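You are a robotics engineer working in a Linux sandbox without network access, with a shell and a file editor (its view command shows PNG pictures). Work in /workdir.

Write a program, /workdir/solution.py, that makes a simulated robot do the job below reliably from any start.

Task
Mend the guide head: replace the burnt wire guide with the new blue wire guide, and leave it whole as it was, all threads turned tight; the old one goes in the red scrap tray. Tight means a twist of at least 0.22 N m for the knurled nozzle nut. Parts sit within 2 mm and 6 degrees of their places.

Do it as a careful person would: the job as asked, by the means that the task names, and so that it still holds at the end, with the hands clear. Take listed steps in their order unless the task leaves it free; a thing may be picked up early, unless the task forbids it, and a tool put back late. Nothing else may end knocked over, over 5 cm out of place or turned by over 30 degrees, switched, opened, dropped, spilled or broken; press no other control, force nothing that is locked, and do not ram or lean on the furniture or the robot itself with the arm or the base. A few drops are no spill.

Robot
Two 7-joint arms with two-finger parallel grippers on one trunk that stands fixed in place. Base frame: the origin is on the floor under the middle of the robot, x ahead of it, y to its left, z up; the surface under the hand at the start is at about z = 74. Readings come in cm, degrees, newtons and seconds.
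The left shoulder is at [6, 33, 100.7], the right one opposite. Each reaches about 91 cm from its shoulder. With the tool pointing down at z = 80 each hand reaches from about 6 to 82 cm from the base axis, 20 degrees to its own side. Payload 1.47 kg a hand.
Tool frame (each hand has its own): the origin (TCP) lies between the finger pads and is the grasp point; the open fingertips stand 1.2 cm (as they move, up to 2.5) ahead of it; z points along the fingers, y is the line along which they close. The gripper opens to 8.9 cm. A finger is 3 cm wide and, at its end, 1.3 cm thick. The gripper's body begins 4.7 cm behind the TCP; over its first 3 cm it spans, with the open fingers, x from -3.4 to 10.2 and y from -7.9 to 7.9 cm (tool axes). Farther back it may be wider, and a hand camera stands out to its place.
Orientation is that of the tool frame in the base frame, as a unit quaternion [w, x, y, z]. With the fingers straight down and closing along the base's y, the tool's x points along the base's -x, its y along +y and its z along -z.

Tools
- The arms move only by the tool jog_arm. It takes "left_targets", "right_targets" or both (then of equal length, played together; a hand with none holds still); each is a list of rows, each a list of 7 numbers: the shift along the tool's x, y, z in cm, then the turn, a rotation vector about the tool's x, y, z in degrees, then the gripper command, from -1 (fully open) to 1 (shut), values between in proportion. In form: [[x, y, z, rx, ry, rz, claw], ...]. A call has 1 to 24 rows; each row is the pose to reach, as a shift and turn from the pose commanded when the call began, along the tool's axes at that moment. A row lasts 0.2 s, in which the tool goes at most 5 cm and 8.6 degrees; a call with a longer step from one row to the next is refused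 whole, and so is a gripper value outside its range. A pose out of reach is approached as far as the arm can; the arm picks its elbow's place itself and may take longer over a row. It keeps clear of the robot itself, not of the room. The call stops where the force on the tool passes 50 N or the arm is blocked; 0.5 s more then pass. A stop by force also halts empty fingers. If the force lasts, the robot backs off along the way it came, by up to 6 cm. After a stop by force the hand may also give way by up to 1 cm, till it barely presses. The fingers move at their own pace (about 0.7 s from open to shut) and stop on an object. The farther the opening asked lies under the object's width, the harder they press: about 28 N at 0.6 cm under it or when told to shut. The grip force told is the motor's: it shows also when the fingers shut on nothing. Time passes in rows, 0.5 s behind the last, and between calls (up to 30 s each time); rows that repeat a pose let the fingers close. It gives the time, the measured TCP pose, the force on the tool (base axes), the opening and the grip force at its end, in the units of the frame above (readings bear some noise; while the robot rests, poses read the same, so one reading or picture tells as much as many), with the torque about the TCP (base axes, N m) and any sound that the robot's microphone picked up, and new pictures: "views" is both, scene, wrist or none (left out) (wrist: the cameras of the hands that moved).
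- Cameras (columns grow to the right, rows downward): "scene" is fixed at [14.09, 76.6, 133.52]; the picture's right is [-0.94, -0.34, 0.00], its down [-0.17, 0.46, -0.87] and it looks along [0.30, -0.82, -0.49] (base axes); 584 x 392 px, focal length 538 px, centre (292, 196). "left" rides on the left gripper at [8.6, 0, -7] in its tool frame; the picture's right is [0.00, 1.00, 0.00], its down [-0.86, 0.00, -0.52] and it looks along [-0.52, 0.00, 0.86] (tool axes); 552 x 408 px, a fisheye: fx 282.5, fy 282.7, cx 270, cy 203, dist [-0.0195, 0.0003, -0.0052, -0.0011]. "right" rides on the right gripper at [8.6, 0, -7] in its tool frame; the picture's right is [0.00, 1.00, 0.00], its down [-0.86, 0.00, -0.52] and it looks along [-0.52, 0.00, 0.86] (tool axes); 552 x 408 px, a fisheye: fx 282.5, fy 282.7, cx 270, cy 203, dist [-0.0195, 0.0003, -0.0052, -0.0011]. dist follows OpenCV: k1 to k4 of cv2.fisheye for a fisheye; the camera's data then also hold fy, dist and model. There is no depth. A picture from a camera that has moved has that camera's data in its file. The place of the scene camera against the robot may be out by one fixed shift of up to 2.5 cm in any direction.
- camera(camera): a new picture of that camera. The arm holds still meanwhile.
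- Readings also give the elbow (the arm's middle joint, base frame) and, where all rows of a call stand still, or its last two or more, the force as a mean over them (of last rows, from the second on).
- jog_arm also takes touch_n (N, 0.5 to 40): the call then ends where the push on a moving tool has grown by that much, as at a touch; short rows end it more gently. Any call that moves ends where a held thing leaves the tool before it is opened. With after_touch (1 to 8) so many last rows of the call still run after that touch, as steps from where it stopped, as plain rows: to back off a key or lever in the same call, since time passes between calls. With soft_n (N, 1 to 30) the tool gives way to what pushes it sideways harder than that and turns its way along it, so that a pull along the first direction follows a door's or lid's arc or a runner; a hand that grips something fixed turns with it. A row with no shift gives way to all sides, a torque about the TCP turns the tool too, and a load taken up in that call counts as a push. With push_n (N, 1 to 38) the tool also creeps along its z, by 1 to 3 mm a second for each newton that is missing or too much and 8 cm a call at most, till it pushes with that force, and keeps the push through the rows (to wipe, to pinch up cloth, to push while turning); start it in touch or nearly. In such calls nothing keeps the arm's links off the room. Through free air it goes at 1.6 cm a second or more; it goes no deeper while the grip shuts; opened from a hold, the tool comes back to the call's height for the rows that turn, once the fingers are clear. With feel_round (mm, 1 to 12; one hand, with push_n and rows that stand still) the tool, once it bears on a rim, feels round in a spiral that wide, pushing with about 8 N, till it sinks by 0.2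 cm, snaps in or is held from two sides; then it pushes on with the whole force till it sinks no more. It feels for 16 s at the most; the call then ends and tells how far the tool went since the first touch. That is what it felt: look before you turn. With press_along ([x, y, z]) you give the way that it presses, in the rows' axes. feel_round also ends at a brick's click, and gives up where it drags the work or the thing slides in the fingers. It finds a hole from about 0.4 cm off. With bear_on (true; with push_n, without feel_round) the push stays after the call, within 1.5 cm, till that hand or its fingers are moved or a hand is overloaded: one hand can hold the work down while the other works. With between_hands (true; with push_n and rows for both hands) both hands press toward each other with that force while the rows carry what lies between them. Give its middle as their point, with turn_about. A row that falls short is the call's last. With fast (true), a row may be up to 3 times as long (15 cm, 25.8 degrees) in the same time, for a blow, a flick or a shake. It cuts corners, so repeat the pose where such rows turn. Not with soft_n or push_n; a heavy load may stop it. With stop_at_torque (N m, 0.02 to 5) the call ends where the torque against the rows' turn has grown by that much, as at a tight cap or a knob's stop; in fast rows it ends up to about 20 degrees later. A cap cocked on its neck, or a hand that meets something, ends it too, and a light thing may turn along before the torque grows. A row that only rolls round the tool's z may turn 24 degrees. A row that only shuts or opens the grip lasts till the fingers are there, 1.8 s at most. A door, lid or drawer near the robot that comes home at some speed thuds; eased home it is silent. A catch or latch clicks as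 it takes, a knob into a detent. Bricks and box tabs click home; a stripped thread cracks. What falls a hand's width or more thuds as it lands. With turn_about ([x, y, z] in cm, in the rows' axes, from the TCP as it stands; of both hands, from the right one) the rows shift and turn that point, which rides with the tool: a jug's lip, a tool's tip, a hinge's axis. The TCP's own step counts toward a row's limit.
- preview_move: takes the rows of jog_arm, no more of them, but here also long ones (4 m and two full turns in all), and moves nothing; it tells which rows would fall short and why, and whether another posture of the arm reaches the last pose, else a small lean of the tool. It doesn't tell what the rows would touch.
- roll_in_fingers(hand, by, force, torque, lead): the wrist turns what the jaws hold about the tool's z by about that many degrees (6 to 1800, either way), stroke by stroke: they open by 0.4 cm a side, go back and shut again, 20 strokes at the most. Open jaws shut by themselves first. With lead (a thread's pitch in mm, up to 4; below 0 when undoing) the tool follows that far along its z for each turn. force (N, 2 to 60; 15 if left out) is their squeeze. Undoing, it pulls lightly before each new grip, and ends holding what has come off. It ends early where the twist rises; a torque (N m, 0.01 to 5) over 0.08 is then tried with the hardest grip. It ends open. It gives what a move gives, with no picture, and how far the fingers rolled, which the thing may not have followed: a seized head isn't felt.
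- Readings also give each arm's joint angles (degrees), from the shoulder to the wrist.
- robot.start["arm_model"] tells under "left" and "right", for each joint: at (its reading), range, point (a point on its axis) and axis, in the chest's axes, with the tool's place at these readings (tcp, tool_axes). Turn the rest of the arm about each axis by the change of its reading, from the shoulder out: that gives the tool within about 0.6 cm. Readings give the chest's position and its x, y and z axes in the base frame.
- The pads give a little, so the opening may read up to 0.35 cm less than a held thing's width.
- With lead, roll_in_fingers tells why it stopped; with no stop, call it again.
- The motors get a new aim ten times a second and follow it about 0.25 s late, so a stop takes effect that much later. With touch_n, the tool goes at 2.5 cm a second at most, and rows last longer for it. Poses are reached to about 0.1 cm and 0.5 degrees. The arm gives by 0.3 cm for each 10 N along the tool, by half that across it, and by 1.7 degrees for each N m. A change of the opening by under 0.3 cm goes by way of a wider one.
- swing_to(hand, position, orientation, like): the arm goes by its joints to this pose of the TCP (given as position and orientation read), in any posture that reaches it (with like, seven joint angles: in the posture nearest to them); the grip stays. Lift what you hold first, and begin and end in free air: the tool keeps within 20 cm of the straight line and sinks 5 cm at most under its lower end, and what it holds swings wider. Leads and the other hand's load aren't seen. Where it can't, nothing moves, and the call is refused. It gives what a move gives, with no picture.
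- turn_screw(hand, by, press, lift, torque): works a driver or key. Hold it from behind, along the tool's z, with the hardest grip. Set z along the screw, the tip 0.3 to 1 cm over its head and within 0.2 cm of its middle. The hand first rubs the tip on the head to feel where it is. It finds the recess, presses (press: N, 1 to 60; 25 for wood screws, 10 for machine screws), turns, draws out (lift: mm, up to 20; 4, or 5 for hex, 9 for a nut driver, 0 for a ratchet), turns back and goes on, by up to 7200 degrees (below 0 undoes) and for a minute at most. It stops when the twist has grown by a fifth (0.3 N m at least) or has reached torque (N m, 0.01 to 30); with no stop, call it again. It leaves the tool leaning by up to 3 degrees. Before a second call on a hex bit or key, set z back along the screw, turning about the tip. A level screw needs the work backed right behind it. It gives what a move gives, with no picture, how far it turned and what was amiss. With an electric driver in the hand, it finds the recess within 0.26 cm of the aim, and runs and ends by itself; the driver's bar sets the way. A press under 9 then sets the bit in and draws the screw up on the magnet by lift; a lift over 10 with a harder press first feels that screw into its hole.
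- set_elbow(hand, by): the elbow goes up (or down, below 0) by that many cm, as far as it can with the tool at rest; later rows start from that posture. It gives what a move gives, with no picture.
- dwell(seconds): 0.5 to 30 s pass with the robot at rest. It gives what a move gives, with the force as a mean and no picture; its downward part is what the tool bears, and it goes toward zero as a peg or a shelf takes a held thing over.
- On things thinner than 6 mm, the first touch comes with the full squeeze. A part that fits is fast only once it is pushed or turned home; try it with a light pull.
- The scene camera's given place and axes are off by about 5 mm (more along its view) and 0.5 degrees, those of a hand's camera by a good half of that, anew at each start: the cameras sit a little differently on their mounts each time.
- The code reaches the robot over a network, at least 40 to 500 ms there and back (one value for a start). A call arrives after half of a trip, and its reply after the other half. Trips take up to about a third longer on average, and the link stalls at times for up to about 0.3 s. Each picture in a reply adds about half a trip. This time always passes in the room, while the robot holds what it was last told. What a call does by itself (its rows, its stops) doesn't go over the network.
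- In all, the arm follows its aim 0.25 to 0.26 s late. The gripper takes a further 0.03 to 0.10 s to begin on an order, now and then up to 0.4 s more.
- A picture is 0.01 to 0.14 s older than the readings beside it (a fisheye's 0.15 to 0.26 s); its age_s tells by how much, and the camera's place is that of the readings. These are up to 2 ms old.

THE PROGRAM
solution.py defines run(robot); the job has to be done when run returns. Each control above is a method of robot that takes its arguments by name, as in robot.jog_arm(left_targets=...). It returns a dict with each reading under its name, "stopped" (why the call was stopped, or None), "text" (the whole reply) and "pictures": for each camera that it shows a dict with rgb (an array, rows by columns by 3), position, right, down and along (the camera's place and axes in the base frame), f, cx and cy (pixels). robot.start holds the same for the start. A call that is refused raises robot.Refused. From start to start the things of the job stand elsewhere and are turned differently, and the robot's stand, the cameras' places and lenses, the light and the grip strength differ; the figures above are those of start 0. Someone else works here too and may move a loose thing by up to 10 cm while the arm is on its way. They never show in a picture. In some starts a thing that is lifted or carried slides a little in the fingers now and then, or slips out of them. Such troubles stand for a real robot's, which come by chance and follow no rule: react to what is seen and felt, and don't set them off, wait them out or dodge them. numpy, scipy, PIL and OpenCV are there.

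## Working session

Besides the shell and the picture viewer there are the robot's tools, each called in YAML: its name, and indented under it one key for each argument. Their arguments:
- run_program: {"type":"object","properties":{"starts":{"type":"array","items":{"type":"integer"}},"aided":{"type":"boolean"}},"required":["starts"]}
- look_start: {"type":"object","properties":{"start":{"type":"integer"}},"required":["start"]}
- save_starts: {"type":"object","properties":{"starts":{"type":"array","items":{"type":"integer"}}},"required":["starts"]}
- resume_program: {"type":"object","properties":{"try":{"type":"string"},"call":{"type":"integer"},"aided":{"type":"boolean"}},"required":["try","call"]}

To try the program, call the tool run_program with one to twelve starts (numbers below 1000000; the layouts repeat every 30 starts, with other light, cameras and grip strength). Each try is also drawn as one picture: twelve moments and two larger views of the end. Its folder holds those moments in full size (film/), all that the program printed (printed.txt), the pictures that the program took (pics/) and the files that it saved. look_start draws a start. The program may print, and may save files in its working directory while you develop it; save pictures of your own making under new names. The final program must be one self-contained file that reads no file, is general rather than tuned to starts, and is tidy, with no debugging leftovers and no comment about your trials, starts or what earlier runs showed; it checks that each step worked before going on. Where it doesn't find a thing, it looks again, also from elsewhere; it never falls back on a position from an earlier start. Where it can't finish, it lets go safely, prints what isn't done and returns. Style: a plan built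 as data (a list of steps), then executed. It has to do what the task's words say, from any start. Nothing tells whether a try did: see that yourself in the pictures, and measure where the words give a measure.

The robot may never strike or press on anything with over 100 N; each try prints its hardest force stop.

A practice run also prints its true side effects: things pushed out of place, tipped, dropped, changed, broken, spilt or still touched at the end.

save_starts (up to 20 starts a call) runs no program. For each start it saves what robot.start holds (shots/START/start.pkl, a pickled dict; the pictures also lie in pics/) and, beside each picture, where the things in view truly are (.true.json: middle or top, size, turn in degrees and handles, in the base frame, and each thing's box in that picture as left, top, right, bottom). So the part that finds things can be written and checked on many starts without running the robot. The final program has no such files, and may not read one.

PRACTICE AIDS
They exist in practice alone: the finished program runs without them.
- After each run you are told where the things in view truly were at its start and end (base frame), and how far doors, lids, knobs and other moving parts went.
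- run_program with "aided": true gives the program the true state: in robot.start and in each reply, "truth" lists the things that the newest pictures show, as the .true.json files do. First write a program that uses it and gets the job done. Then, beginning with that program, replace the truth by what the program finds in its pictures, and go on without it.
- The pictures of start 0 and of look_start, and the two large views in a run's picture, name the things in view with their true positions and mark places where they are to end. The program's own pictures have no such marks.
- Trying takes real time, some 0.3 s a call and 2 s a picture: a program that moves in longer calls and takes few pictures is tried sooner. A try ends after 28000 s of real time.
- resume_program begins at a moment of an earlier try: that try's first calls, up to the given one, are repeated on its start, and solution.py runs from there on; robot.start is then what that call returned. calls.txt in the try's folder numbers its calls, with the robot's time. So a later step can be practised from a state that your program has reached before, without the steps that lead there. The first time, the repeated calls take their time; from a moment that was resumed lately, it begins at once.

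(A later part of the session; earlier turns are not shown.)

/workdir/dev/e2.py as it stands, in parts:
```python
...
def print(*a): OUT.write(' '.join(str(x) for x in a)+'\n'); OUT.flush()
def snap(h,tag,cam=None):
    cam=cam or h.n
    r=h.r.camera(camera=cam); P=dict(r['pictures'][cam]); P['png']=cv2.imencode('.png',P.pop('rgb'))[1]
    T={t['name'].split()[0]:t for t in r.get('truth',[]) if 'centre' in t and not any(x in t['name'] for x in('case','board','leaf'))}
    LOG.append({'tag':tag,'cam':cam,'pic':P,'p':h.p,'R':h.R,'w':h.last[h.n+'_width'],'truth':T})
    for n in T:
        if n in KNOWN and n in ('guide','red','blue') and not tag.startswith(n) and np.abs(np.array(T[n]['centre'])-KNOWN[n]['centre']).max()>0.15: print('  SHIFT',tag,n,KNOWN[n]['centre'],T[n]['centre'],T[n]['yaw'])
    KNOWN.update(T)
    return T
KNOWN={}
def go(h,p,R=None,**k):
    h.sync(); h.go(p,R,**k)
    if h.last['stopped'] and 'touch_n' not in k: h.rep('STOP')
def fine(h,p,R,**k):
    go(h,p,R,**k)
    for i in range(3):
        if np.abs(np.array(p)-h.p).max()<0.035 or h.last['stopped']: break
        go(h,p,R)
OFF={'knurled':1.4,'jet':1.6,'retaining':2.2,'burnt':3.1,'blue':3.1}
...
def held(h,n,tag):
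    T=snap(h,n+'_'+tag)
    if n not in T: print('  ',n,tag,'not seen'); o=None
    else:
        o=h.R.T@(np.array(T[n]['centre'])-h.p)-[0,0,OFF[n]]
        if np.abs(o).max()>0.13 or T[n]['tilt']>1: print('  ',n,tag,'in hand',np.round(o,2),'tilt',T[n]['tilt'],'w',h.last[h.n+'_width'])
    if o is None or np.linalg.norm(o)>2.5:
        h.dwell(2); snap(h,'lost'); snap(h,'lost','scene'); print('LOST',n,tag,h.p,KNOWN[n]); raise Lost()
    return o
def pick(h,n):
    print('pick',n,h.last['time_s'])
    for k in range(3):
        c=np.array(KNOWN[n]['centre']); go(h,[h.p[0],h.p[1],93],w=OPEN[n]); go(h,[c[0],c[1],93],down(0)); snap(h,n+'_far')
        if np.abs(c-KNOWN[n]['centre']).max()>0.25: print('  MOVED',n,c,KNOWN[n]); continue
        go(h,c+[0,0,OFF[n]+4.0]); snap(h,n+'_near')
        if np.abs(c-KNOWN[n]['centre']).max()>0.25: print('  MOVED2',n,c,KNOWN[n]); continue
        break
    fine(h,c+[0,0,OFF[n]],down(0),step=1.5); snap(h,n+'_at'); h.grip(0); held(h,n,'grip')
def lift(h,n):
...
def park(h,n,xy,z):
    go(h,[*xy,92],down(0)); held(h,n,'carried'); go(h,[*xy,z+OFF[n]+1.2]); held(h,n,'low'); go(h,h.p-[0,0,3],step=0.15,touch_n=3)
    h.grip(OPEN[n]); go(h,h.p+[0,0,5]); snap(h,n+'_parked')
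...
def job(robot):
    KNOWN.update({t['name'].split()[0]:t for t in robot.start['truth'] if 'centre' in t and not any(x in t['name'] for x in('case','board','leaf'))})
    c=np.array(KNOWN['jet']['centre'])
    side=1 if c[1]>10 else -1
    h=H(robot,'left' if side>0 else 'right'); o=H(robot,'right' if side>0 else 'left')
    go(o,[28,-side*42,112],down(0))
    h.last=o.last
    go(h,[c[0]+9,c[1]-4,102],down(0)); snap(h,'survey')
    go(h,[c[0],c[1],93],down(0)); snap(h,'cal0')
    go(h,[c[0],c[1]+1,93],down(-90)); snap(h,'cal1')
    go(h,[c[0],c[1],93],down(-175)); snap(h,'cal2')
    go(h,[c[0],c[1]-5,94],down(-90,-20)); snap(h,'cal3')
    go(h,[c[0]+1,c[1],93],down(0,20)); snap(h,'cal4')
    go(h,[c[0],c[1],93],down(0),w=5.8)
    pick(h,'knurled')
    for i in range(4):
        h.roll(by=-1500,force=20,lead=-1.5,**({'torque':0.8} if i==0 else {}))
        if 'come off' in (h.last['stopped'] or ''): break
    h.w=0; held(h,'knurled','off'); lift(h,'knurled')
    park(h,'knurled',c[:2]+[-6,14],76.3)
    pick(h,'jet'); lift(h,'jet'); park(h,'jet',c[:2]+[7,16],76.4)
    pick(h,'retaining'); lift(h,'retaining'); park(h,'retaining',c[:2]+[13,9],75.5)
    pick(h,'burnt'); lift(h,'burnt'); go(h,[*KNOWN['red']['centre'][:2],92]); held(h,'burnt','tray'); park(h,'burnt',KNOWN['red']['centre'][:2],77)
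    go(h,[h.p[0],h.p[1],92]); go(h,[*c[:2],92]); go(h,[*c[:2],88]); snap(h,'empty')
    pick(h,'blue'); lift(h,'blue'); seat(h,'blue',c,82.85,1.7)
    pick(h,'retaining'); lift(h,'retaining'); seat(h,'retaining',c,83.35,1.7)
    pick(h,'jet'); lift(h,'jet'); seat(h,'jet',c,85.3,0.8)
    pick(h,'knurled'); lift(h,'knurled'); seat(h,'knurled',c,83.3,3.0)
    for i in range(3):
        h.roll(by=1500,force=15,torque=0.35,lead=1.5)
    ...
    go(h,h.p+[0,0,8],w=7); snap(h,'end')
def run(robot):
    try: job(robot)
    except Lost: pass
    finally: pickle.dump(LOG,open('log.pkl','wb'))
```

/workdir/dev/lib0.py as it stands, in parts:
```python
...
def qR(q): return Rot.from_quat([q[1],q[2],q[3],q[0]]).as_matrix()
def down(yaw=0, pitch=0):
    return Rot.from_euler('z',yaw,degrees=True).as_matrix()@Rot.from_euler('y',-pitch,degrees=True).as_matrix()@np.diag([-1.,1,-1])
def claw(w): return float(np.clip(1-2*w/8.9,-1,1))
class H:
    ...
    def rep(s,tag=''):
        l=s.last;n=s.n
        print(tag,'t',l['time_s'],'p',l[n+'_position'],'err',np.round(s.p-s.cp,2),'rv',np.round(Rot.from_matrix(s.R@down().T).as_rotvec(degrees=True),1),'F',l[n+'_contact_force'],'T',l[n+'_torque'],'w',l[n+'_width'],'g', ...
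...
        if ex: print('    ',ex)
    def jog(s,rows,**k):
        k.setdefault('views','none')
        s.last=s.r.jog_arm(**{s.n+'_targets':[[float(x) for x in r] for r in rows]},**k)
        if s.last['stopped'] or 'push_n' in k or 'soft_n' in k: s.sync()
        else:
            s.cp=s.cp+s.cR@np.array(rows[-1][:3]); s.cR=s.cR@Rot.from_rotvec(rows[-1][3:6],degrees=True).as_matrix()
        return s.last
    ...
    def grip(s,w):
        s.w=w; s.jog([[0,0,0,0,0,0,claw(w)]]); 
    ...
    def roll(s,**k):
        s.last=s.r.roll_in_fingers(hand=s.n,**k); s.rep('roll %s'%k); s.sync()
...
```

```bash
cd /workdir/dev && python3 - <<'E'
s=open('e2.py').read()
a=s.index("    side=1 if"); b=s.index("    park(h,'knurled'")
s=s[:a]+"""    side=-1
    h=H(robot,'right'); o=H(robot,'left')
    go(o,[28,46,112],down(0))
    h.last=o.last
    go(h,[c[0]+9,c[1]-4,102],down(0)); snap(h,'survey')
    pick(h,'knurled'); go(h,h.p,w=5.6)
    for k in range(7):
        p=h.p; h.jog([[0,0,0,0,0,20*i,claw(5.6)] for i in range(1,13)]); c=np.array(KNOWN['guide']['centre']); fine(h,[c[0],c[1],84.7+0.1*k],h.R); h.grip(0)
        h.jog([[0,0,-0.15*15*i/360,0,0,-15*i,1] for i in range(1,17)])
        if k>=4:
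            go(h,h.p+[0,0,0.6],step=0.1,touch_n=4)
            if not h.last['stopped']: break
        go(h,h.p,w=5.6)
    print('strokes',k+1)
    held(h,'knurled','off'); lift(h,'knurled')
"""+s[b:]
s=s.replace("c[:2]+[-6,14]","c[:2]+[-6,13]").replace("c[:2]+[7,16]","c[:2]+[2,14]").replace("c[:2]+[13,9]","c[:2]+[-7,20]")
a=s.index("    for i in range(3):\n        h.roll(by=1500"); b=s.index("def run(")
s=s[:a]+s[b:]
s=s.replace("""    fine(h,c+[0,0,OFF[n]],down(0),step=1.5); snap(h,n+'_at'); h.grip(0); held(h,n,'grip')""","""    go(h,c+[0,0,OFF[n]],down(0),step=0.5,touch_n=4); snap(h,n+'_at')
    if h.last['stopped'] or np.abs(c-KNOWN[n]['centre']).max()>0.25:
        print('  MOVED3',n,c,KNOWN[n],h.last['stopped']); return pick(h,n)
    fine(h,c+[0,0,OFF[n]],down(0)); h.grip(0); held(h,n,'grip')""")
s=s.replace("np.abs(o).max()>0.13 or T[n]['tilt']>1","np.abs(o).max()>0.22 or T[n]['tilt']>2")
s=s.replace("'p':h.p,'R':h.R,","'p':np.array(r[h.n+'_position']),'R':qR(r[h.n+'_orientation']),")
s=s.replace("    if h.last['stopped'] and 'touch_n' not in k: h.rep('STOP')","    if (h.last['stopped'] and ('touch_n' not in k or 'left the' in h.last['stopped'])) or 'out of reach' in h.last['text']: h.rep('STOP')")
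open('e2.py','w').write(s)
E
cat lib0.py e2.py > ../solution.py
```

```text
(no output)
```

run_program:
  starts: [8,10,11,13,14,15,17,19,22,26,27,28]
  aided: true

```text
start 8: the program crashed; ended at 4 s after 3 calls; force stops 0; side effects: none; picture: runs/013_start8/film.png
truly, at the start (base frame, cm): blue wire guide middle [43.5, 8.2, 76.4], turned 17.0 degrees; jet nozzle middle [33.0, 8.0, 85.3], turned -90.0 degrees; knurled nozzle nut middle [33.0, 8.0, 83.3], turned -90.0 degrees; red scrap tray top [34.8, -8.7, 75.4], turned 30.0 degrees; red scrap tray middle [34.8, -8.7, 76.2], turned 30.0 degrees; guide head middle [33.0, 8.0, 78.9], turned -90.0 degrees; guide kit board middle [37.0, 8.0, 75.4], turned -90.0 degrees; red parts case middle [43.0, -40.5, 74.8], turned 7.0 degrees; blue parts case middle [29.0, -41.0, 74.8], turned -8.0 degrees
truly, at the end (base frame, cm): blue wire guide middle [43.5, 8.2, 76.4], turned 17.0 degrees; jet nozzle middle [33.0, 8.0, 85.3], turned -90.0 degrees; knurled nozzle nut middle [33.0, 8.0, 83.3], turned -90.0 degrees; burnt wire guide middle [33.0, 8.0, 82.8], turned -90.0 degrees; red scrap tray top [34.8, -8.7, 75.4], turned 30.0 degrees; guide head middle [33.0, 8.0, 78.9], turned -90.0 degrees; guide kit board middle [37.0, 8.0, 75.4], turned -90.0 degrees; red scrap tray middle [34.8, -8.7, 76.2], turned 30.0 degrees; guide head leaflet middle [70.6, 7.8, 87.3], turned -87.0 degrees
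Traceback (most recent call last):
  File "solution.py", line 145, in run
    try: job(robot)
         ~~~^^^^^^^
  File "solution.py", line 124, in job
    go(h,[c[0]+9,c[1]-4,102],down(0)); snap(h,'survey')
                                       ~~~~^^^^^^^^^^^^
  File "solution.py", line 65, in snap
    LOG.append({'tag':tag,'cam':cam,'pic':P,'p':np.array(r[h.n+'_position']),'R':qR(r[h.n+'_orientation']),'w':h.last[h.n+'_width'],'truth':T})
                                                         ~^^^^^^^^^^^^^^^^^
KeyError: 'right_position'

start 10: the program crashed; ended at 5 s after 3 calls; force stops 0; side effects: none; picture: runs/013_start10/film.png
truly, at the start (base frame, cm): blue wire guide middle [38.4, -5.8, 76.4], turned -107.0 degrees; jet nozzle middle [33.0, 8.0, 85.3], turned -90.0 degrees; knurled nozzle nut middle [33.0, 8.0, 83.3], turned -90.0 degrees; red scrap tray top [31.0, -9.0, 75.4], turned -90.0 degrees; red scrap tray middle [31.0, -9.0, 76.2], turned -90.0 degrees; guide head middle [33.0, 8.0, 78.9], turned -90.0 degrees; guide kit board middle [37.0, 8.0, 75.4], turned -90.0 degrees
truly, at the end (base frame, cm): blue wire guide middle [38.4, -5.8, 76.4], turned -107.0 degrees; jet nozzle middle [33.0, 8.0, 85.3], turned -90.0 degrees; knurled nozzle nut middle [33.0, 8.0, 83.3], turned -90.0 degrees; burnt wire guide middle [33.0, 8.0, 82.8], turned -90.0 degrees; red scrap tray top [31.0, -9.0, 75.4], turned -90.0 degrees; guide head middle [33.0, 8.0, 78.9], turned -90.0 degrees; guide kit board middle [37.0, 8.0, 75.4], turned -90.0 degrees; red scrap tray middle [31.0, -9.0, 76.2], turned -90.0 degrees; guide head leaflet middle [71.7, 11.7, 87.3], turned -84.0 degrees
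Traceback (most recent call last):
  File "solution.py", line 145, in run
    try: job(robot)
         ~~~^^^^^^^
  File "solution.py", line 124, in job
    go(h,[c[0]+9,c[1]-4,102],down(0)); snap(h,'survey')
                                       ~~~~^^^^^^^^^^^^
  File "solution.py", line 65, in snap
    LOG.append({'tag':tag,'cam':cam,'pic':P,'p':np.array(r[h.n+'_position']),'R':qR(r[h.n+'_orientation']),'w':h.last[h.n+'_width'],'truth':T})
                                                         ~^^^^^^^^^^^^^^^^^
KeyError: 'right_position'

start 11: the program crashed; ended at 5 s after 3 calls; force stops 0; side effects: none; picture: runs/013_start11/film.png
truly, at the start (base frame, cm): blue wire guide middle [47.0, -10.8, 76.4], turned -144.0 degrees; jet nozzle middle [33.0, 8.0, 85.3], turned -90.0 degrees; knurled nozzle nut middle [33.0, 8.0, 83.3], turned -90.0 degrees; red scrap tray top [34.4, -9.0, 75.4], turned 168.0 degrees; red scrap tray middle [34.4, -9.0, 76.2], turned 168.0 degrees; guide head middle [33.0, 8.0, 78.9], turned -90.0 degrees; guide head leaflet middle [68.4, -1.7, 87.3], turned -96.0 degrees; red parts case middle [43.0, -40.5, 74.8], turned 7.0 degrees; guide kit board middle [37.0, 8.0, 75.4], turned -90.0 degrees; blue parts case middle [29.0, -41.0, 74.8], turned -8.0 degrees
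truly, at the end (base frame, cm): blue wire guide middle [47.0, -10.8, 76.4], turned -144.0 degrees; jet nozzle middle [33.0, 8.0, 85.3], turned -90.0 degrees; knurled nozzle nut middle [33.0, 8.0, 83.3], turned -90.0 degrees; burnt wire guide middle [33.0, 8.0, 82.8], turned -90.0 degrees; red scrap tray top [34.4, -9.0, 75.4], turned 168.0 degrees; guide head middle [33.0, 8.0, 78.9], turned -90.0 degrees; guide kit board middle [37.0, 8.0, 75.4], turned -90.0 degrees; red scrap tray middle [34.4, -9.0, 76.2], turned 168.0 degrees; guide head leaflet middle [68.4, -1.7, 87.3], turned -96.0 degrees
Traceback (most recent call last):
  File "solution.py", line 145, in run
    try: job(robot)
         ~~~^^^^^^^
  File "solution.py", line 124, in job
    go(h,[c[0]+9,c[1]-4,102],down(0)); snap(h,'survey')
                                       ~~~~^^^^^^^^^^^^
  File "solution.py", line 65, in snap
    LOG.append({'tag':tag,'cam':cam,'pic':P,'p':np.array(r[h.n+'_position']),'R':qR(r[h.n+'_orientation']),'w':h.last[h.n+'_width'],'truth':T})
                                                         ~^^^^^^^^^^^^^^^^^
KeyError: 'right_position'

start 13: the program crashed; ended at 5 s after 3 calls; force stops 0; side effects: none; picture: runs/013_start13/film.png
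truly, at the start (base frame, cm): blue wire guide middle [49.1, -10.3, 76.4], turned -102.0 degrees; jet nozzle middle [33.0, 3.0, 85.3], turned -90.0 degrees; knurled nozzle nut middle [33.0, 3.0, 83.3], turned -90.0 degrees; red scrap tray top [31.0, -14.0, 75.4], turned -90.0 degrees; guide head middle [33.0, 3.0, 78.9], turned -90.0 degrees; red scrap tray middle [31.0, -14.0, 76.2], turned -90.0 degrees; guide kit board middle [37.0, 3.0, 75.4], turned -90.0 degrees; red parts case middle [43.0, -45.5, 74.8], turned 7.0 degrees; blue parts case middle [29.0, -46.0, 74.8], turned -8.0 degrees; guide head leaflet middle [73.1, 2.1, 87.3], turned -94.0 degrees
truly, at the end (base frame, cm): blue wire guide middle [49.1, -10.3, 76.4], turned -102.0 degrees; jet nozzle middle [33.0, 3.0, 85.3], turned -90.0 degrees; knurled nozzle nut middle [33.0, 3.0, 83.3], turned -90.0 degrees; burnt wire guide middle [33.0, 3.0, 82.8], turned -90.0 degrees; red scrap tray top [31.0, -14.0, 75.4], turned -90.0 degrees; guide head middle [33.0, 3.0, 78.9], turned -90.0 degrees; guide kit board middle [37.0, 3.0, 75.4], turned -90.0 degrees; red scrap tray middle [31.0, -14.0, 76.2], turned -90.0 degrees; guide head leaflet middle [73.1, 2.1, 87.3], turned -94.0 degrees
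Traceback (most recent call last):
  File "solution.py", line 145, in run
    try: job(robot)
         ~~~^^^^^^^
  File "solution.py", line 124, in job
    go(h,[c[0]+9,c[1]-4,102],down(0)); snap(h,'survey')
                                       ~~~~^^^^^^^^^^^^
  File "solution.py", line 65, in snap
    LOG.append({'tag':tag,'cam':cam,'pic':P,'p':np.array(r[h.n+'_position']),'R':qR(r[h.n+'_orientation']),'w':h.last[h.n+'_width'],'truth':T})
                                                         ~^^^^^^^^^^^^^^^^^
KeyError: 'right_position'

start 14: the program crashed; ended at 5 s after 3 calls; force stops 0; side effects: none; picture: runs/013_start14/film.png
truly, at the start (base frame, cm): blue wire guide middle [45.8, 5.8, 76.4], turned -39.0 degrees; jet nozzle middle [38.0, 8.0, 85.3], turned -90.0 degrees; knurled nozzle nut middle [38.0, 8.0, 83.3], turned -90.0 degrees; red scrap tray top [46.6, -15.6, 75.4], turned -145.0 degrees; guide head middle [38.0, 8.0, 78.9], turned -90.0 degrees; red scrap tray middle [46.6, -15.6, 76.2], turned -145.0 degrees; guide kit board middle [42.0, 8.0, 75.4], turned -90.0 degrees
truly, at the end (base frame, cm): blue wire guide middle [45.8, 5.8, 76.4], turned -39.0 degrees; jet nozzle middle [38.0, 8.0, 85.3], turned -90.0 degrees; knurled nozzle nut middle [38.0, 8.0, 83.3], turned -90.0 degrees; burnt wire guide middle [38.0, 8.0, 82.8], turned -90.0 degrees; red scrap tray top [46.6, -15.6, 75.4], turned -145.0 degrees; guide head middle [38.0, 8.0, 78.9], turned -90.0 degrees; guide kit board middle [42.0, 8.0, 75.4], turned -90.0 degrees; guide head leaflet middle [72.7, 4.0, 87.3], turned -88.0 degrees; red scrap tray middle [46.6, -15.6, 76.2], turned -145.0 degrees
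Traceback (most recent call last):
  File "solution.py", line 145, in run
    try: job(robot)
         ~~~^^^^^^^
  File "solution.py", line 124, in job
    go(h,[c[0]+9,c[1]-4,102],down(0)); snap(h,'survey')
                                       ~~~~^^^^^^^^^^^^
  File "solution.py", line 65, in snap
    LOG.append({'tag':tag,'cam':cam,'pic':P,'p':np.array(r[h.n+'_position']),'R':qR(r[h.n+'_orientation']),'w':h.last[h.n+'_width'],'truth':T})
                                                         ~^^^^^^^^^^^^^^^^^
KeyError: 'right_position'

start 15: the program crashed; ended at 5 s after 3 calls; force stops 0; side effects: none; picture: runs/013_start15/film.png
truly, at the start (base frame, cm): blue wire guide middle [38.3, -13.0, 76.4], turned 5.0 degrees; jet nozzle middle [33.0, 8.0, 85.3], turned -90.0 degrees; knurled nozzle nut middle [33.0, 8.0, 83.3], turned -90.0 degrees; red scrap tray top [34.8, -4.8, 75.4], turned -175.0 degrees; guide head middle [33.0, 8.0, 78.9], turned -90.0 degrees; red scrap tray middle [34.8, -4.8, 76.2], turned -175.0 degrees; guide kit board middle [37.0, 8.0, 75.4], turned -90.0 degrees; guide head leaflet middle [70.8, 15.1, 87.3], turned -92.0 degrees
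truly, at the end (base frame, cm): blue wire guide middle [38.3, -13.0, 76.4], turned 5.0 degrees; jet nozzle middle [33.0, 8.0, 85.3], turned -90.0 degrees; knurled nozzle nut middle [33.0, 8.0, 83.3], turned -90.0 degrees; burnt wire guide middle [33.0, 8.0, 82.8], turned -90.0 degrees; red scrap tray top [34.8, -4.8, 75.4], turned -175.0 degrees; guide head middle [33.0, 8.0, 78.9], turned -90.0 degrees; guide kit board middle [37.0, 8.0, 75.4], turned -90.0 degrees; red scrap tray middle [34.8, -4.8, 76.2], turned -175.0 degrees; guide head leaflet middle [70.8, 15.1, 87.3], turned -92.0 degrees
Traceback (most recent call last):
  File "solution.py", line 145, in run
    try: job(robot)
         ~~~^^^^^^^
  File "solution.py", line 124, in job
    go(h,[c[0]+9,c[1]-4,102],down(0)); snap(h,'survey')
                                       ~~~~^^^^^^^^^^^^
  File "solution.py", line 65, in snap
    LOG.append({'tag':tag,'cam':cam,'pic':P,'p':np.array(r[h.n+'_position']),'R':qR(r[h.n+'_orientation']),'w':h.last[h.n+'_width'],'truth':T})
                                                         ~^^^^^^^^^^^^^^^^^
KeyError: 'right_position'

start 17: the program crashed; ended at 5 s after 3 calls; force stops 0; side effects: none; picture: runs/013_start17/film.png
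truly, at the start (base frame, cm): blue wire guide middle [41.1, 2.0, 76.4], turned 40.0 degrees; jet nozzle middle [33.0, -2.0, 85.3], turned -90.0 degrees; knurled nozzle nut middle [33.0, -2.0, 83.3], turned -90.0 degrees; red scrap tray top [40.0, -22.6, 75.4], turned -40.0 degrees; red scrap tray middle [40.0, -22.6, 76.2], turned -40.0 degrees; guide head leaflet middle [68.6, 11.7, 87.3], turned -83.0 degrees; guide head middle [33.0, -2.0, 78.9], turned -90.0 degrees; guide kit board middle [37.0, -2.0, 75.4], turned -90.0 degrees; red parts case middle [43.0, -50.5, 74.8], turned 7.0 degrees; blue parts case middle [29.0, -51.0, 74.8], turned -8.0 degrees
truly, at the end (base frame, cm): blue wire guide middle [41.1, 2.0, 76.4], turned 40.0 degrees; jet nozzle middle [33.0, -2.0, 85.3], turned -90.0 degrees; knurled nozzle nut middle [33.0, -2.0, 83.3], turned -90.0 degrees; burnt wire guide middle [33.0, -2.0, 82.8], turned -90.0 degrees; red scrap tray top [40.0, -22.6, 75.4], turned -40.0 degrees; guide head middle [33.0, -2.0, 78.9], turned -90.0 degrees; guide kit board middle [37.0, -2.0, 75.4], turned -90.0 degrees; red scrap tray middle [40.0, -22.6, 76.2], turned -40.0 degrees; guide head leaflet middle [68.6, 11.7, 87.3], turned -83.0 degrees
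Traceback (most recent call last):
  File "solution.py", line 145, in run
    try: job(robot)
         ~~~^^^^^^^
  File "solution.py", line 124, in job
    go(h,[c[0]+9,c[1]-4,102],down(0)); snap(h,'survey')
                                       ~~~~^^^^^^^^^^^^
  File "solution.py", line 65, in snap
    LOG.append({'tag':tag,'cam':cam,'pic':P,'p':np.array(r[h.n+'_position']),'R':qR(r[h.n+'_orientation']),'w':h.last[h.n+'_width'],'truth':T})
                                                         ~^^^^^^^^^^^^^^^^^
KeyError: 'right_position'

start 19: the program crashed; ended at 6 s after 3 calls; force stops 0; side effects: none; picture: runs/013_start19/film.png
truly, at the start (base frame, cm): blue wire guide middle [45.9, -17.1, 76.4], turned 167.0 degrees; jet nozzle middle [38.0, 3.0, 85.3], turned -90.0 degrees; knurled nozzle nut middle [38.0, 3.0, 83.3], turned -90.0 degrees; red scrap tray top [36.0, -14.0, 75.4], turned -90.0 degrees; red scrap tray middle [36.0, -14.0, 76.2], turned -90.0 degrees; guide head middle [38.0, 3.0, 78.9], turned -90.0 degrees; guide kit board middle [42.0, 3.0, 75.4], turned -90.0 degrees; red parts case middle [48.0, -45.5, 74.8], turned 7.0 degrees; blue parts case middle [34.0, -46.0, 74.8], turned -8.0 degrees; guide head leaflet middle [74.0, -2.1, 87.3], turned -89.0 degrees
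truly, at the end (base frame, cm): blue wire guide middle [45.9, -17.1, 76.4], turned 167.0 degrees; jet nozzle middle [38.0, 3.0, 85.3], turned -90.0 degrees; knurled nozzle nut middle [38.0, 3.0, 83.3], turned -90.0 degrees; burnt wire guide middle [38.0, 3.0, 82.8], turned -90.0 degrees; red scrap tray top [36.0, -14.0, 75.4], turned -90.0 degrees; guide head middle [38.0, 3.0, 78.9], turned -90.0 degrees; guide kit board middle [42.0, 3.0, 75.4], turned -90.0 degrees; red scrap tray middle [36.0, -14.0, 76.2], turned -90.0 degrees; guide head leaflet middle [74.0, -2.1, 87.3], turned -89.0 degrees
Traceback (most recent call last):
  File "solution.py", line 145, in run
    try: job(robot)
         ~~~^^^^^^^
  File "solution.py", line 124, in job
    go(h,[c[0]+9,c[1]-4,102],down(0)); snap(h,'survey')
                                       ~~~~^^^^^^^^^^^^
  File "solution.py", line 65, in snap
    LOG.append({'tag':tag,'cam':cam,'pic':P,'p':np.array(r[h.n+'_position']),'R':qR(r[h.n+'_orientation']),'w':h.last[h.n+'_width'],'truth':T})
                                                         ~^^^^^^^^^^^^^^^^^
KeyError: 'right_position'

start 22: the program crashed; ended at 6 s after 3 calls; force stops 0; side effects: none; picture: runs/013_start22/film.png
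truly, at the start (base frame, cm): blue wire guide middle [55.9, -8.4, 76.4], turned -80.0 degrees; jet nozzle middle [38.0, 3.0, 85.3], turned -90.0 degrees; knurled nozzle nut middle [38.0, 3.0, 83.3], turned -90.0 degrees; red scrap tray top [45.5, -18.0, 75.4], turned -7.0 degrees; guide head middle [38.0, 3.0, 78.9], turned -90.0 degrees; guide kit board middle [42.0, 3.0, 75.4], turned -90.0 degrees; red scrap tray middle [45.5, -18.0, 76.2], turned -7.0 degrees; guide head leaflet middle [71.1, -4.7, 87.3], turned -92.0 degrees; red parts case middle [48.0, -45.5, 74.8], turned 7.0 degrees; blue parts case middle [34.0, -46.0, 74.8], turned -8.0 degrees
truly, at the end (base frame, cm): blue wire guide middle [55.9, -8.4, 76.4], turned -80.0 degrees; jet nozzle middle [38.0, 3.0, 85.3], turned -90.0 degrees; knurled nozzle nut middle [38.0, 3.0, 83.3], turned -90.0 degrees; burnt wire guide middle [38.0, 3.0, 82.8], turned -90.0 degrees; red scrap tray top [45.5, -18.0, 75.4], turned -7.0 degrees; guide head middle [38.0, 3.0, 78.9], turned -90.0 degrees; guide kit board middle [42.0, 3.0, 75.4], turned -90.0 degrees; guide head leaflet middle [71.1, -4.7, 87.3], turned -92.0 degrees; red scrap tray middle [45.5, -18.0, 76.2], turned -7.0 degrees
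Traceback (most recent call last):
  File "solution.py", line 145, in run
    try: job(robot)
         ~~~^^^^^^^
  File "solution.py", line 124, in job
    go(h,[c[0]+9,c[1]-4,102],down(0)); snap(h,'survey')
                                       ~~~~^^^^^^^^^^^^
  File "solution.py", line 65, in snap
    LOG.append({'tag':tag,'cam':cam,'pic':P,'p':np.array(r[h.n+'_position']),'R':qR(r[h.n+'_orientation']),'w':h.last[h.n+'_width'],'truth':T})
                                                         ~^^^^^^^^^^^^^^^^^
KeyError: 'right_position'

start 26: the program crashed; ended at 5 s after 3 calls; force stops 0; side effects: none; picture: runs/013_start26/film.png
truly, at the start (base frame, cm): blue wire guide middle [41.1, -6.3, 76.4], turned 50.0 degrees; jet nozzle middle [33.0, 3.0, 85.3], turned -90.0 degrees; knurled nozzle nut middle [33.0, 3.0, 83.3], turned -90.0 degrees; red scrap tray top [51.7, -6.7, 75.4], turned 18.0 degrees; guide head middle [33.0, 3.0, 78.9], turned -90.0 degrees; guide kit board middle [37.0, 3.0, 75.4], turned -90.0 degrees; red scrap tray middle [51.7, -6.7, 76.2], turned 18.0 degrees
truly, at the end (base frame, cm): blue wire guide middle [41.1, -6.3, 76.4], turned 50.0 degrees; jet nozzle middle [33.0, 3.0, 85.3], turned -90.0 degrees; knurled nozzle nut middle [33.0, 3.0, 83.3], turned -90.0 degrees; burnt wire guide middle [33.0, 3.0, 82.8], turned -90.0 degrees; red scrap tray top [51.7, -6.7, 75.4], turned 18.0 degrees; guide head middle [33.0, 3.0, 78.9], turned -90.0 degrees; guide kit board middle [37.0, 3.0, 75.4], turned -90.0 degrees; red scrap tray middle [51.7, -6.7, 76.2], turned 18.0 degrees; guide head leaflet middle [72.1, 5.5, 87.3], turned -94.0 degrees
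Traceback (most recent call last):
  File "solution.py", line 145, in run
    try: job(robot)
         ~~~^^^^^^^
  File "solution.py", line 124, in job
    go(h,[c[0]+9,c[1]-4,102],down(0)); snap(h,'survey')
                                       ~~~~^^^^^^^^^^^^
  File "solution.py", line 65, in snap
    LOG.append({'tag':tag,'cam':cam,'pic':P,'p':np.array(r[h.n+'_position']),'R':qR(r[h.n+'_orientation']),'w':h.last[h.n+'_width'],'truth':T})
                                                         ~^^^^^^^^^^^^^^^^^
KeyError: 'right_position'

start 27: the program crashed; ended at 6 s after 3 calls; force stops 0; side effects: none; picture: runs/013_start27/film.png
truly, at the start (base frame, cm): blue wire guide middle [54.0, -10.7, 76.4], turned 76.0 degrees; jet nozzle middle [38.0, -2.0, 85.3], turned -90.0 degrees; knurled nozzle nut middle [38.0, -2.0, 83.3], turned -90.0 degrees; red scrap tray top [51.5, -25.0, 75.4], turned -136.0 degrees; guide head middle [38.0, -2.0, 78.9], turned -90.0 degrees; guide kit board middle [42.0, -2.0, 75.4], turned -90.0 degrees; red scrap tray middle [51.5, -25.0, 76.2], turned -136.0 degrees; blue parts case middle [34.0, -51.0, 74.8], turned -8.0 degrees; red parts case middle [48.0, -50.5, 74.8], turned 7.0 degrees
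truly, at the end (base frame, cm): blue wire guide middle [54.0, -10.7, 76.4], turned 76.0 degrees; jet nozzle middle [38.0, -2.0, 85.3], turned -90.0 degrees; knurled nozzle nut middle [38.0, -2.0, 83.3], turned -90.0 degrees; burnt wire guide middle [38.0, -2.0, 82.8], turned -90.0 degrees; red scrap tray top [51.5, -25.0, 75.4], turned -136.0 degrees; guide head middle [38.0, -2.0, 78.9], turned -90.0 degrees; guide kit board middle [42.0, -2.0, 75.4], turned -90.0 degrees; red scrap tray middle [51.5, -25.0, 76.2], turned -136.0 degrees; guide head leaflet middle [79.4, -12.6, 87.3], turned -91.0 degrees
Traceback (most recent call last):
  File "solution.py", line 145, in run
    try: job(robot)
         ~~~^^^^^^^
  File "solution.py", line 124, in job
    go(h,[c[0]+9,c[1]-4,102],down(0)); snap(h,'survey')
                                       ~~~~^^^^^^^^^^^^
  File "solution.py", line 65, in snap
    LOG.append({'tag':tag,'cam':cam,'pic':P,'p':np.array(r[h.n+'_position']),'R':qR(r[h.n+'_orientation']),'w':h.last[h.n+'_width'],'truth':T})
                                                         ~^^^^^^^^^^^^^^^^^
KeyError: 'right_position'

start 28: the program crashed; ended at 5 s after 3 calls; force stops 0; side effects: none; picture: runs/013_start28/film.png
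truly, at the start (base frame, cm): blue wire guide middle [41.5, -5.4, 76.4], turned -84.0 degrees; jet nozzle middle [33.0, -2.0, 85.3], turned -90.0 degrees; knurled nozzle nut middle [33.0, -2.0, 83.3], turned -90.0 degrees; red scrap tray top [53.9, -16.7, 75.1], turned -77.0 degrees; guide head middle [33.0, -2.0, 78.9], turned -90.0 degrees; red scrap tray middle [54.1, -16.7, 76.0], turned -77.0 degrees; guide kit board middle [37.0, -2.0, 75.4], turned -90.0 degrees; guide head leaflet middle [70.8, -14.2, 87.3], turned -88.0 degrees; red parts case middle [43.0, -50.5, 74.8], turned 7.0 degrees
truly, at the end (base frame, cm): blue wire guide middle [41.5, -5.4, 76.4], turned -84.0 degrees; jet nozzle middle [33.0, -2.0, 85.3], turned -90.0 degrees; knurled nozzle nut middle [33.0, -2.0, 83.3], turned -90.0 degrees; burnt wire guide middle [33.0, -2.0, 82.8], turned -90.0 degrees; red scrap tray top [53.9, -16.7, 75.1], turned -77.0 degrees; guide head middle [33.0, -2.0, 78.9], turned -90.0 degrees; guide kit board middle [37.0, -2.0, 75.4], turned -90.0 degrees; red scrap tray middle [54.1, -16.7, 76.0], turned -77.0 degrees; guide head leaflet middle [70.8, -14.2, 87.3], turned -88.0 degrees
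Traceback (most recent call last):
  File "solution.py", line 145, in run
    try: job(robot)
         ~~~^^^^^^^
  File "solution.py", line 124, in job
    go(h,[c[0]+9,c[1]-4,102],down(0)); snap(h,'survey')
                                       ~~~~^^^^^^^^^^^^
  File "solution.py", line 65, in snap
    LOG.append({'tag':tag,'cam':cam,'pic':P,'p':np.array(r[h.n+'_position']),'R':qR(r[h.n+'_orientation']),'w':h.last[h.n+'_width'],'truth':T})
                                                         ~^^^^^^^^^^^^^^^^^
KeyError: 'right_position'
```

```bash
cd /workdir; for d in runs/013_*; do echo == $d; grep -v '^pick' $d/out.txt | sed -E 's/ err \[[^]]*\] rv \[[^]]*\]//; s/ J7 [-0-9.]*//' | cut -c1-230 | awk '/^  seat|^strokes/{printf "%s;",$0; next}{print}'; echo; done
```

```text
== runs/013_start10

== runs/013_start11

== runs/013_start13

== runs/013_start14

== runs/013_start15

== runs/013_start17

== runs/013_start19

== runs/013_start22

== runs/013_start26

== runs/013_start27

== runs/013_start28

== runs/013_start8
```

```bash
cd /workdir && ls && cat dev/lib0.py && cat dev/e2.py
```

```text
dev
lg.py
mont.py
pics
runs
shots
solution.py
start0
t1.py
t2.py
t3.py
tab.py
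vv.py
import numpy as np, cv2, pickle, json
from scipy.spatial.transform import Rotation as Rot
def qR(q): return Rot.from_quat([q[1],q[2],q[3],q[0]]).as_matrix()
def down(yaw=0, pitch=0):
    return Rot.from_euler('z',yaw,degrees=True).as_matrix()@Rot.from_euler('y',-pitch,degrees=True).as_matrix()@np.diag([-1.,1,-1])
def claw(w): return float(np.clip(1-2*w/8.9,-1,1))
class H:
    def __init__(s,robot,name,w=8.9):
        s.r=robot;s.n=name;s.last=robot.start;s.w=w;s.k=0;s.sync()
    def sync(s): s.cp=s.p; s.cR=s.R
    @property
    def p(s): return np.array(s.last[s.n+'_position'],float)
    @property
    def R(s): return qR(s.last[s.n+'_orientation'])
    def rep(s,tag=''):
        l=s.last;n=s.n
        print(tag,'t',l['time_s'],'p',l[n+'_position'],'err',np.round(s.p-s.cp,2),'rv',np.round(Rot.from_matrix(s.R@down().T).as_rotvec(degrees=True),1),'F',l[n+'_contact_force'],'T',l[n+'_torque'],'w',l[n+'_width'],'g',l[n+'_finger_force'],'J7',l[n+'_joint angles'][-1],'stop',(l['stopped'] or '')[:70])
        ex=[x for x in l['text'].split('\n') if not x.startswith(('left_','right_','chest','time_s','truth')) and 'allow a turn' not in x and not x.startswith('stopped')]
        if ex: print('    ',ex)
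    def jog(s,rows,**k):
        k.setdefault('views','none')
        s.last=s.r.jog_arm(**{s.n+'_targets':[[float(x) for x in r] for r in rows]},**k)
        if s.last['stopped'] or 'push_n' in k or 'soft_n' in k: s.sync()
        else:
            s.cp=s.cp+s.cR@np.array(rows[-1][:3]); s.cR=s.cR@Rot.from_rotvec(rows[-1][3:6],degrees=True).as_matrix()
        return s.last
    def go(s,p,R=None,w=None,step=4.0,**k):
        if w is not None: s.w=w
        R=s.cR if R is None else R
        p=np.array(p,float)
        while True:
            d=s.cR.T@(p-s.cp); rv=Rot.from_matrix(s.cR.T@R).as_rotvec(degrees=True)
            n=max(1,int(np.ceil(max(np.linalg.norm(d)/step,np.linalg.norm(rv)/8))))
            m=min(n,23)
            rows=[[*(d*i/n),*(rv*i/n),claw(s.w)] for i in range(1,m+1)]
            if not k: rows.append(rows[-1])
            s.jog(rows,**k)
            if m==n or s.last['stopped']: break
        return s.last
    def fine(s,p,R=None,n=3,**k):
        p=np.array(p,float); s.go(p,R,**k)
        for i in range(n):
            e=p-s.p
            if np.abs(e).max()<0.035: break
            s.go(s.cp+e)
    def grip(s,w):
        s.w=w; s.jog([[0,0,0,0,0,0,claw(w)]]); 
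    def dwell(s,t): s.last=s.r.dwell(seconds=t)
    def roll(s,**k):
        s.last=s.r.roll_in_fingers(hand=s.n,**k); s.rep('roll %s'%k); s.sync()
    def pic(s,tag,cam=None):
        cam=cam or s.n
        r=s.r.camera(camera=cam); P=r['pictures'][cam]
        d={'pic':P,'p':s.p,'R':s.R,'w':s.last[s.n+'_width'],'truth':r.get('truth')}
        pickle.dump(d,open(f'v_{tag}.pkl','wb'))
        if r.get('truth'): print('   truth',tag,[(t['name'].split()[0],t.get('centre'),t.get('yaw'),t.get('tilt')) for t in r['truth'] if 'centre' in t and not any(x in t['name'] for x in('case','board','leaf','tray','head'))])
        return P
LOG=[]
OUT=open('out.txt','w')
def print(*a): OUT.write(' '.join(str(x) for x in a)+'\n'); OUT.flush()
def snap(h,tag,cam=None):
    cam=cam or h.n
    r=h.r.camera(camera=cam); P=dict(r['pictures'][cam]); P['png']=cv2.imencode('.png',P.pop('rgb'))[1]
    T={t['name'].split()[0]:t for t in r.get('truth',[]) if 'centre' in t and not any(x in t['name'] for x in('case','board','leaf'))}
    LOG.append({'tag':tag,'cam':cam,'pic':P,'p':np.array(r[h.n+'_position']),'R':qR(r[h.n+'_orientation']),'w':h.last[h.n+'_width'],'truth':T})
    for n in T:
        if n in KNOWN and n in ('guide','red','blue') and not tag.startswith(n) and np.abs(np.array(T[n]['centre'])-KNOWN[n]['centre']).max()>0.15: print('  SHIFT',tag,n,KNOWN[n]['centre'],T[n]['centre'],T[n]['yaw'])
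    KNOWN.update(T)
    return T
KNOWN={}
def go(h,p,R=None,**k):
    h.sync(); h.go(p,R,**k)
    if (h.last['stopped'] and ('touch_n' not in k or 'left the' in h.last['stopped'])) or 'out of reach' in h.last['text']: h.rep('STOP')
def fine(h,p,R,**k):
    go(h,p,R,**k)
    for i in range(3):
        if np.abs(np.array(p)-h.p).max()<0.035 or h.last['stopped']: break
        go(h,p,R)
OFF={'knurled':1.4,'jet':1.6,'retaining':2.2,'burnt':3.1,'blue':3.1}
OPEN={'knurled':5.8,'jet':4.2,'retaining':4.5,'burnt':3.2,'blue':3.2}
class Lost(Exception): pass
def held(h,n,tag):
    T=snap(h,n+'_'+tag)
    if n not in T: print('  ',n,tag,'not seen'); o=None
    else:
        o=h.R.T@(np.array(T[n]['centre'])-h.p)-[0,0,OFF[n]]
        if np.abs(o).max()>0.22 or T[n]['tilt']>2: print('  ',n,tag,'in hand',np.round(o,2),'tilt',T[n]['tilt'],'w',h.last[h.n+'_width'])
    if o is None or np.linalg.norm(o)>2.5:
        h.dwell(2); snap(h,'lost'); snap(h,'lost','scene'); print('LOST',n,tag,h.p,KNOWN[n]); raise Lost()
    return o
def pick(h,n):
    print('pick',n,h.last['time_s'])
    for k in range(3):
        c=np.array(KNOWN[n]['centre']); go(h,[h.p[0],h.p[1],93],w=OPEN[n]); go(h,[c[0],c[1],93],down(0)); snap(h,n+'_far')
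        if np.abs(c-KNOWN[n]['centre']).max()>0.25: print('  MOVED',n,c,KNOWN[n]); continue
        go(h,c+[0,0,OFF[n]+4.0]); snap(h,n+'_near')
        if np.abs(c-KNOWN[n]['centre']).max()>0.25: print('  MOVED2',n,c,KNOWN[n]); continue
        break
    go(h,c+[0,0,OFF[n]],down(0),step=0.5,touch_n=4); snap(h,n+'_at')
    if h.last['stopped'] or np.abs(c-KNOWN[n]['centre']).max()>0.25:
        print('  MOVED3',n,c,KNOWN[n],h.last['stopped']); return pick(h,n)
    fine(h,c+[0,0,OFF[n]],down(0)); h.grip(0); held(h,n,'grip')
def lift(h,n):
    go(h,h.p+[0,0,2.5],step=0.4,touch_n=5); (h.last['stopped'] and h.rep('lift stop')); held(h,n,'lift'); go(h,[h.p[0],h.p[1],92]); held(h,n,'up')
def park(h,n,xy,z):
    go(h,[*xy,92],down(0)); held(h,n,'carried'); go(h,[*xy,z+OFF[n]+1.2]); held(h,n,'low'); go(h,h.p-[0,0,3],step=0.15,touch_n=3)
    h.grip(OPEN[n]); go(h,h.p+[0,0,5]); snap(h,n+'_parked')
def seat(h,n,c,z,above):
    c=np.array(KNOWN['guide']['centre'])
    go(h,[*c[:2],92],down(0)); o=held(h,n,'carried'); t=np.array([c[0],c[1],z+OFF[n]])-h.R@o
    fine(h,t+[0,0,above],down(0),step=2); o=held(h,n,'above'); 
    go(h,h.p-[0,0,above+0.4],step=0.15,touch_n=4); print('  seat',n,np.round(h.p-t,2)); 
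    if h.p[2]-t[2]>(0.7 if n=='knurled' else 0.25):
        h.jog([[0,0,0,0,0,0,1]]*2,push_n=8,feel_round=3); h.rep('feel'); print('  seat',n,np.round(h.p-t,2))
    held(h,n,'in')
    if n!='knurled': h.grip(OPEN[n]); go(h,h.p+[0,0,4]); snap(h,n+'_seated')
def job(robot):
    KNOWN.update({t['name'].split()[0]:t for t in robot.start['truth'] if 'centre' in t and not any(x in t['name'] for x in('case','board','leaf'))})
    c=np.array(KNOWN['jet']['centre'])
    side=-1
    h=H(robot,'right'); o=H(robot,'left')
    go(o,[28,46,112],down(0))
    h.last=o.last
    go(h,[c[0]+9,c[1]-4,102],down(0)); snap(h,'survey')
    pick(h,'knurled'); go(h,h.p,w=5.6)
    for k in range(7):
        p=h.p; h.jog([[0,0,0,0,0,20*i,claw(5.6)] for i in range(1,13)]); c=np.array(KNOWN['guide']['centre']); fine(h,[c[0],c[1],84.7+0.1*k],h.R); h.grip(0)
        h.jog([[0,0,-0.15*15*i/360,0,0,-15*i,1] for i in range(1,17)])
        if k>=4:
            go(h,h.p+[0,0,0.6],step=0.1,touch_n=4)
            if not h.last['stopped']: break
        go(h,h.p,w=5.6)
    print('strokes',k+1)
    held(h,'knurled','off'); lift(h,'knurled')
    park(h,'knurled',c[:2]+[-6,13],76.3)
    pick(h,'jet'); lift(h,'jet'); park(h,'jet',c[:2]+[2,14],76.4)
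    pick(h,'retaining'); lift(h,'retaining'); park(h,'retaining',c[:2]+[-7,20],75.5)
    pick(h,'burnt'); lift(h,'burnt'); go(h,[*KNOWN['red']['centre'][:2],92]); held(h,'burnt','tray'); park(h,'burnt',KNOWN['red']['centre'][:2],77)
    go(h,[h.p[0],h.p[1],92]); go(h,[*c[:2],92]); go(h,[*c[:2],88]); snap(h,'empty')
    pick(h,'blue'); lift(h,'blue'); seat(h,'blue',c,82.85,1.7)
    pick(h,'retaining'); lift(h,'retaining'); seat(h,'retaining',c,83.35,1.7)
    pick(h,'jet'); lift(h,'jet'); seat(h,'jet',c,85.3,0.8)
    pick(h,'knurled'); lift(h,'knurled'); seat(h,'knurled',c,83.3,3.0)
def run(robot):
    try: job(robot)
    except Lost: pass
    finally: pickle.dump(LOG,open('log.pkl','wb'))
```

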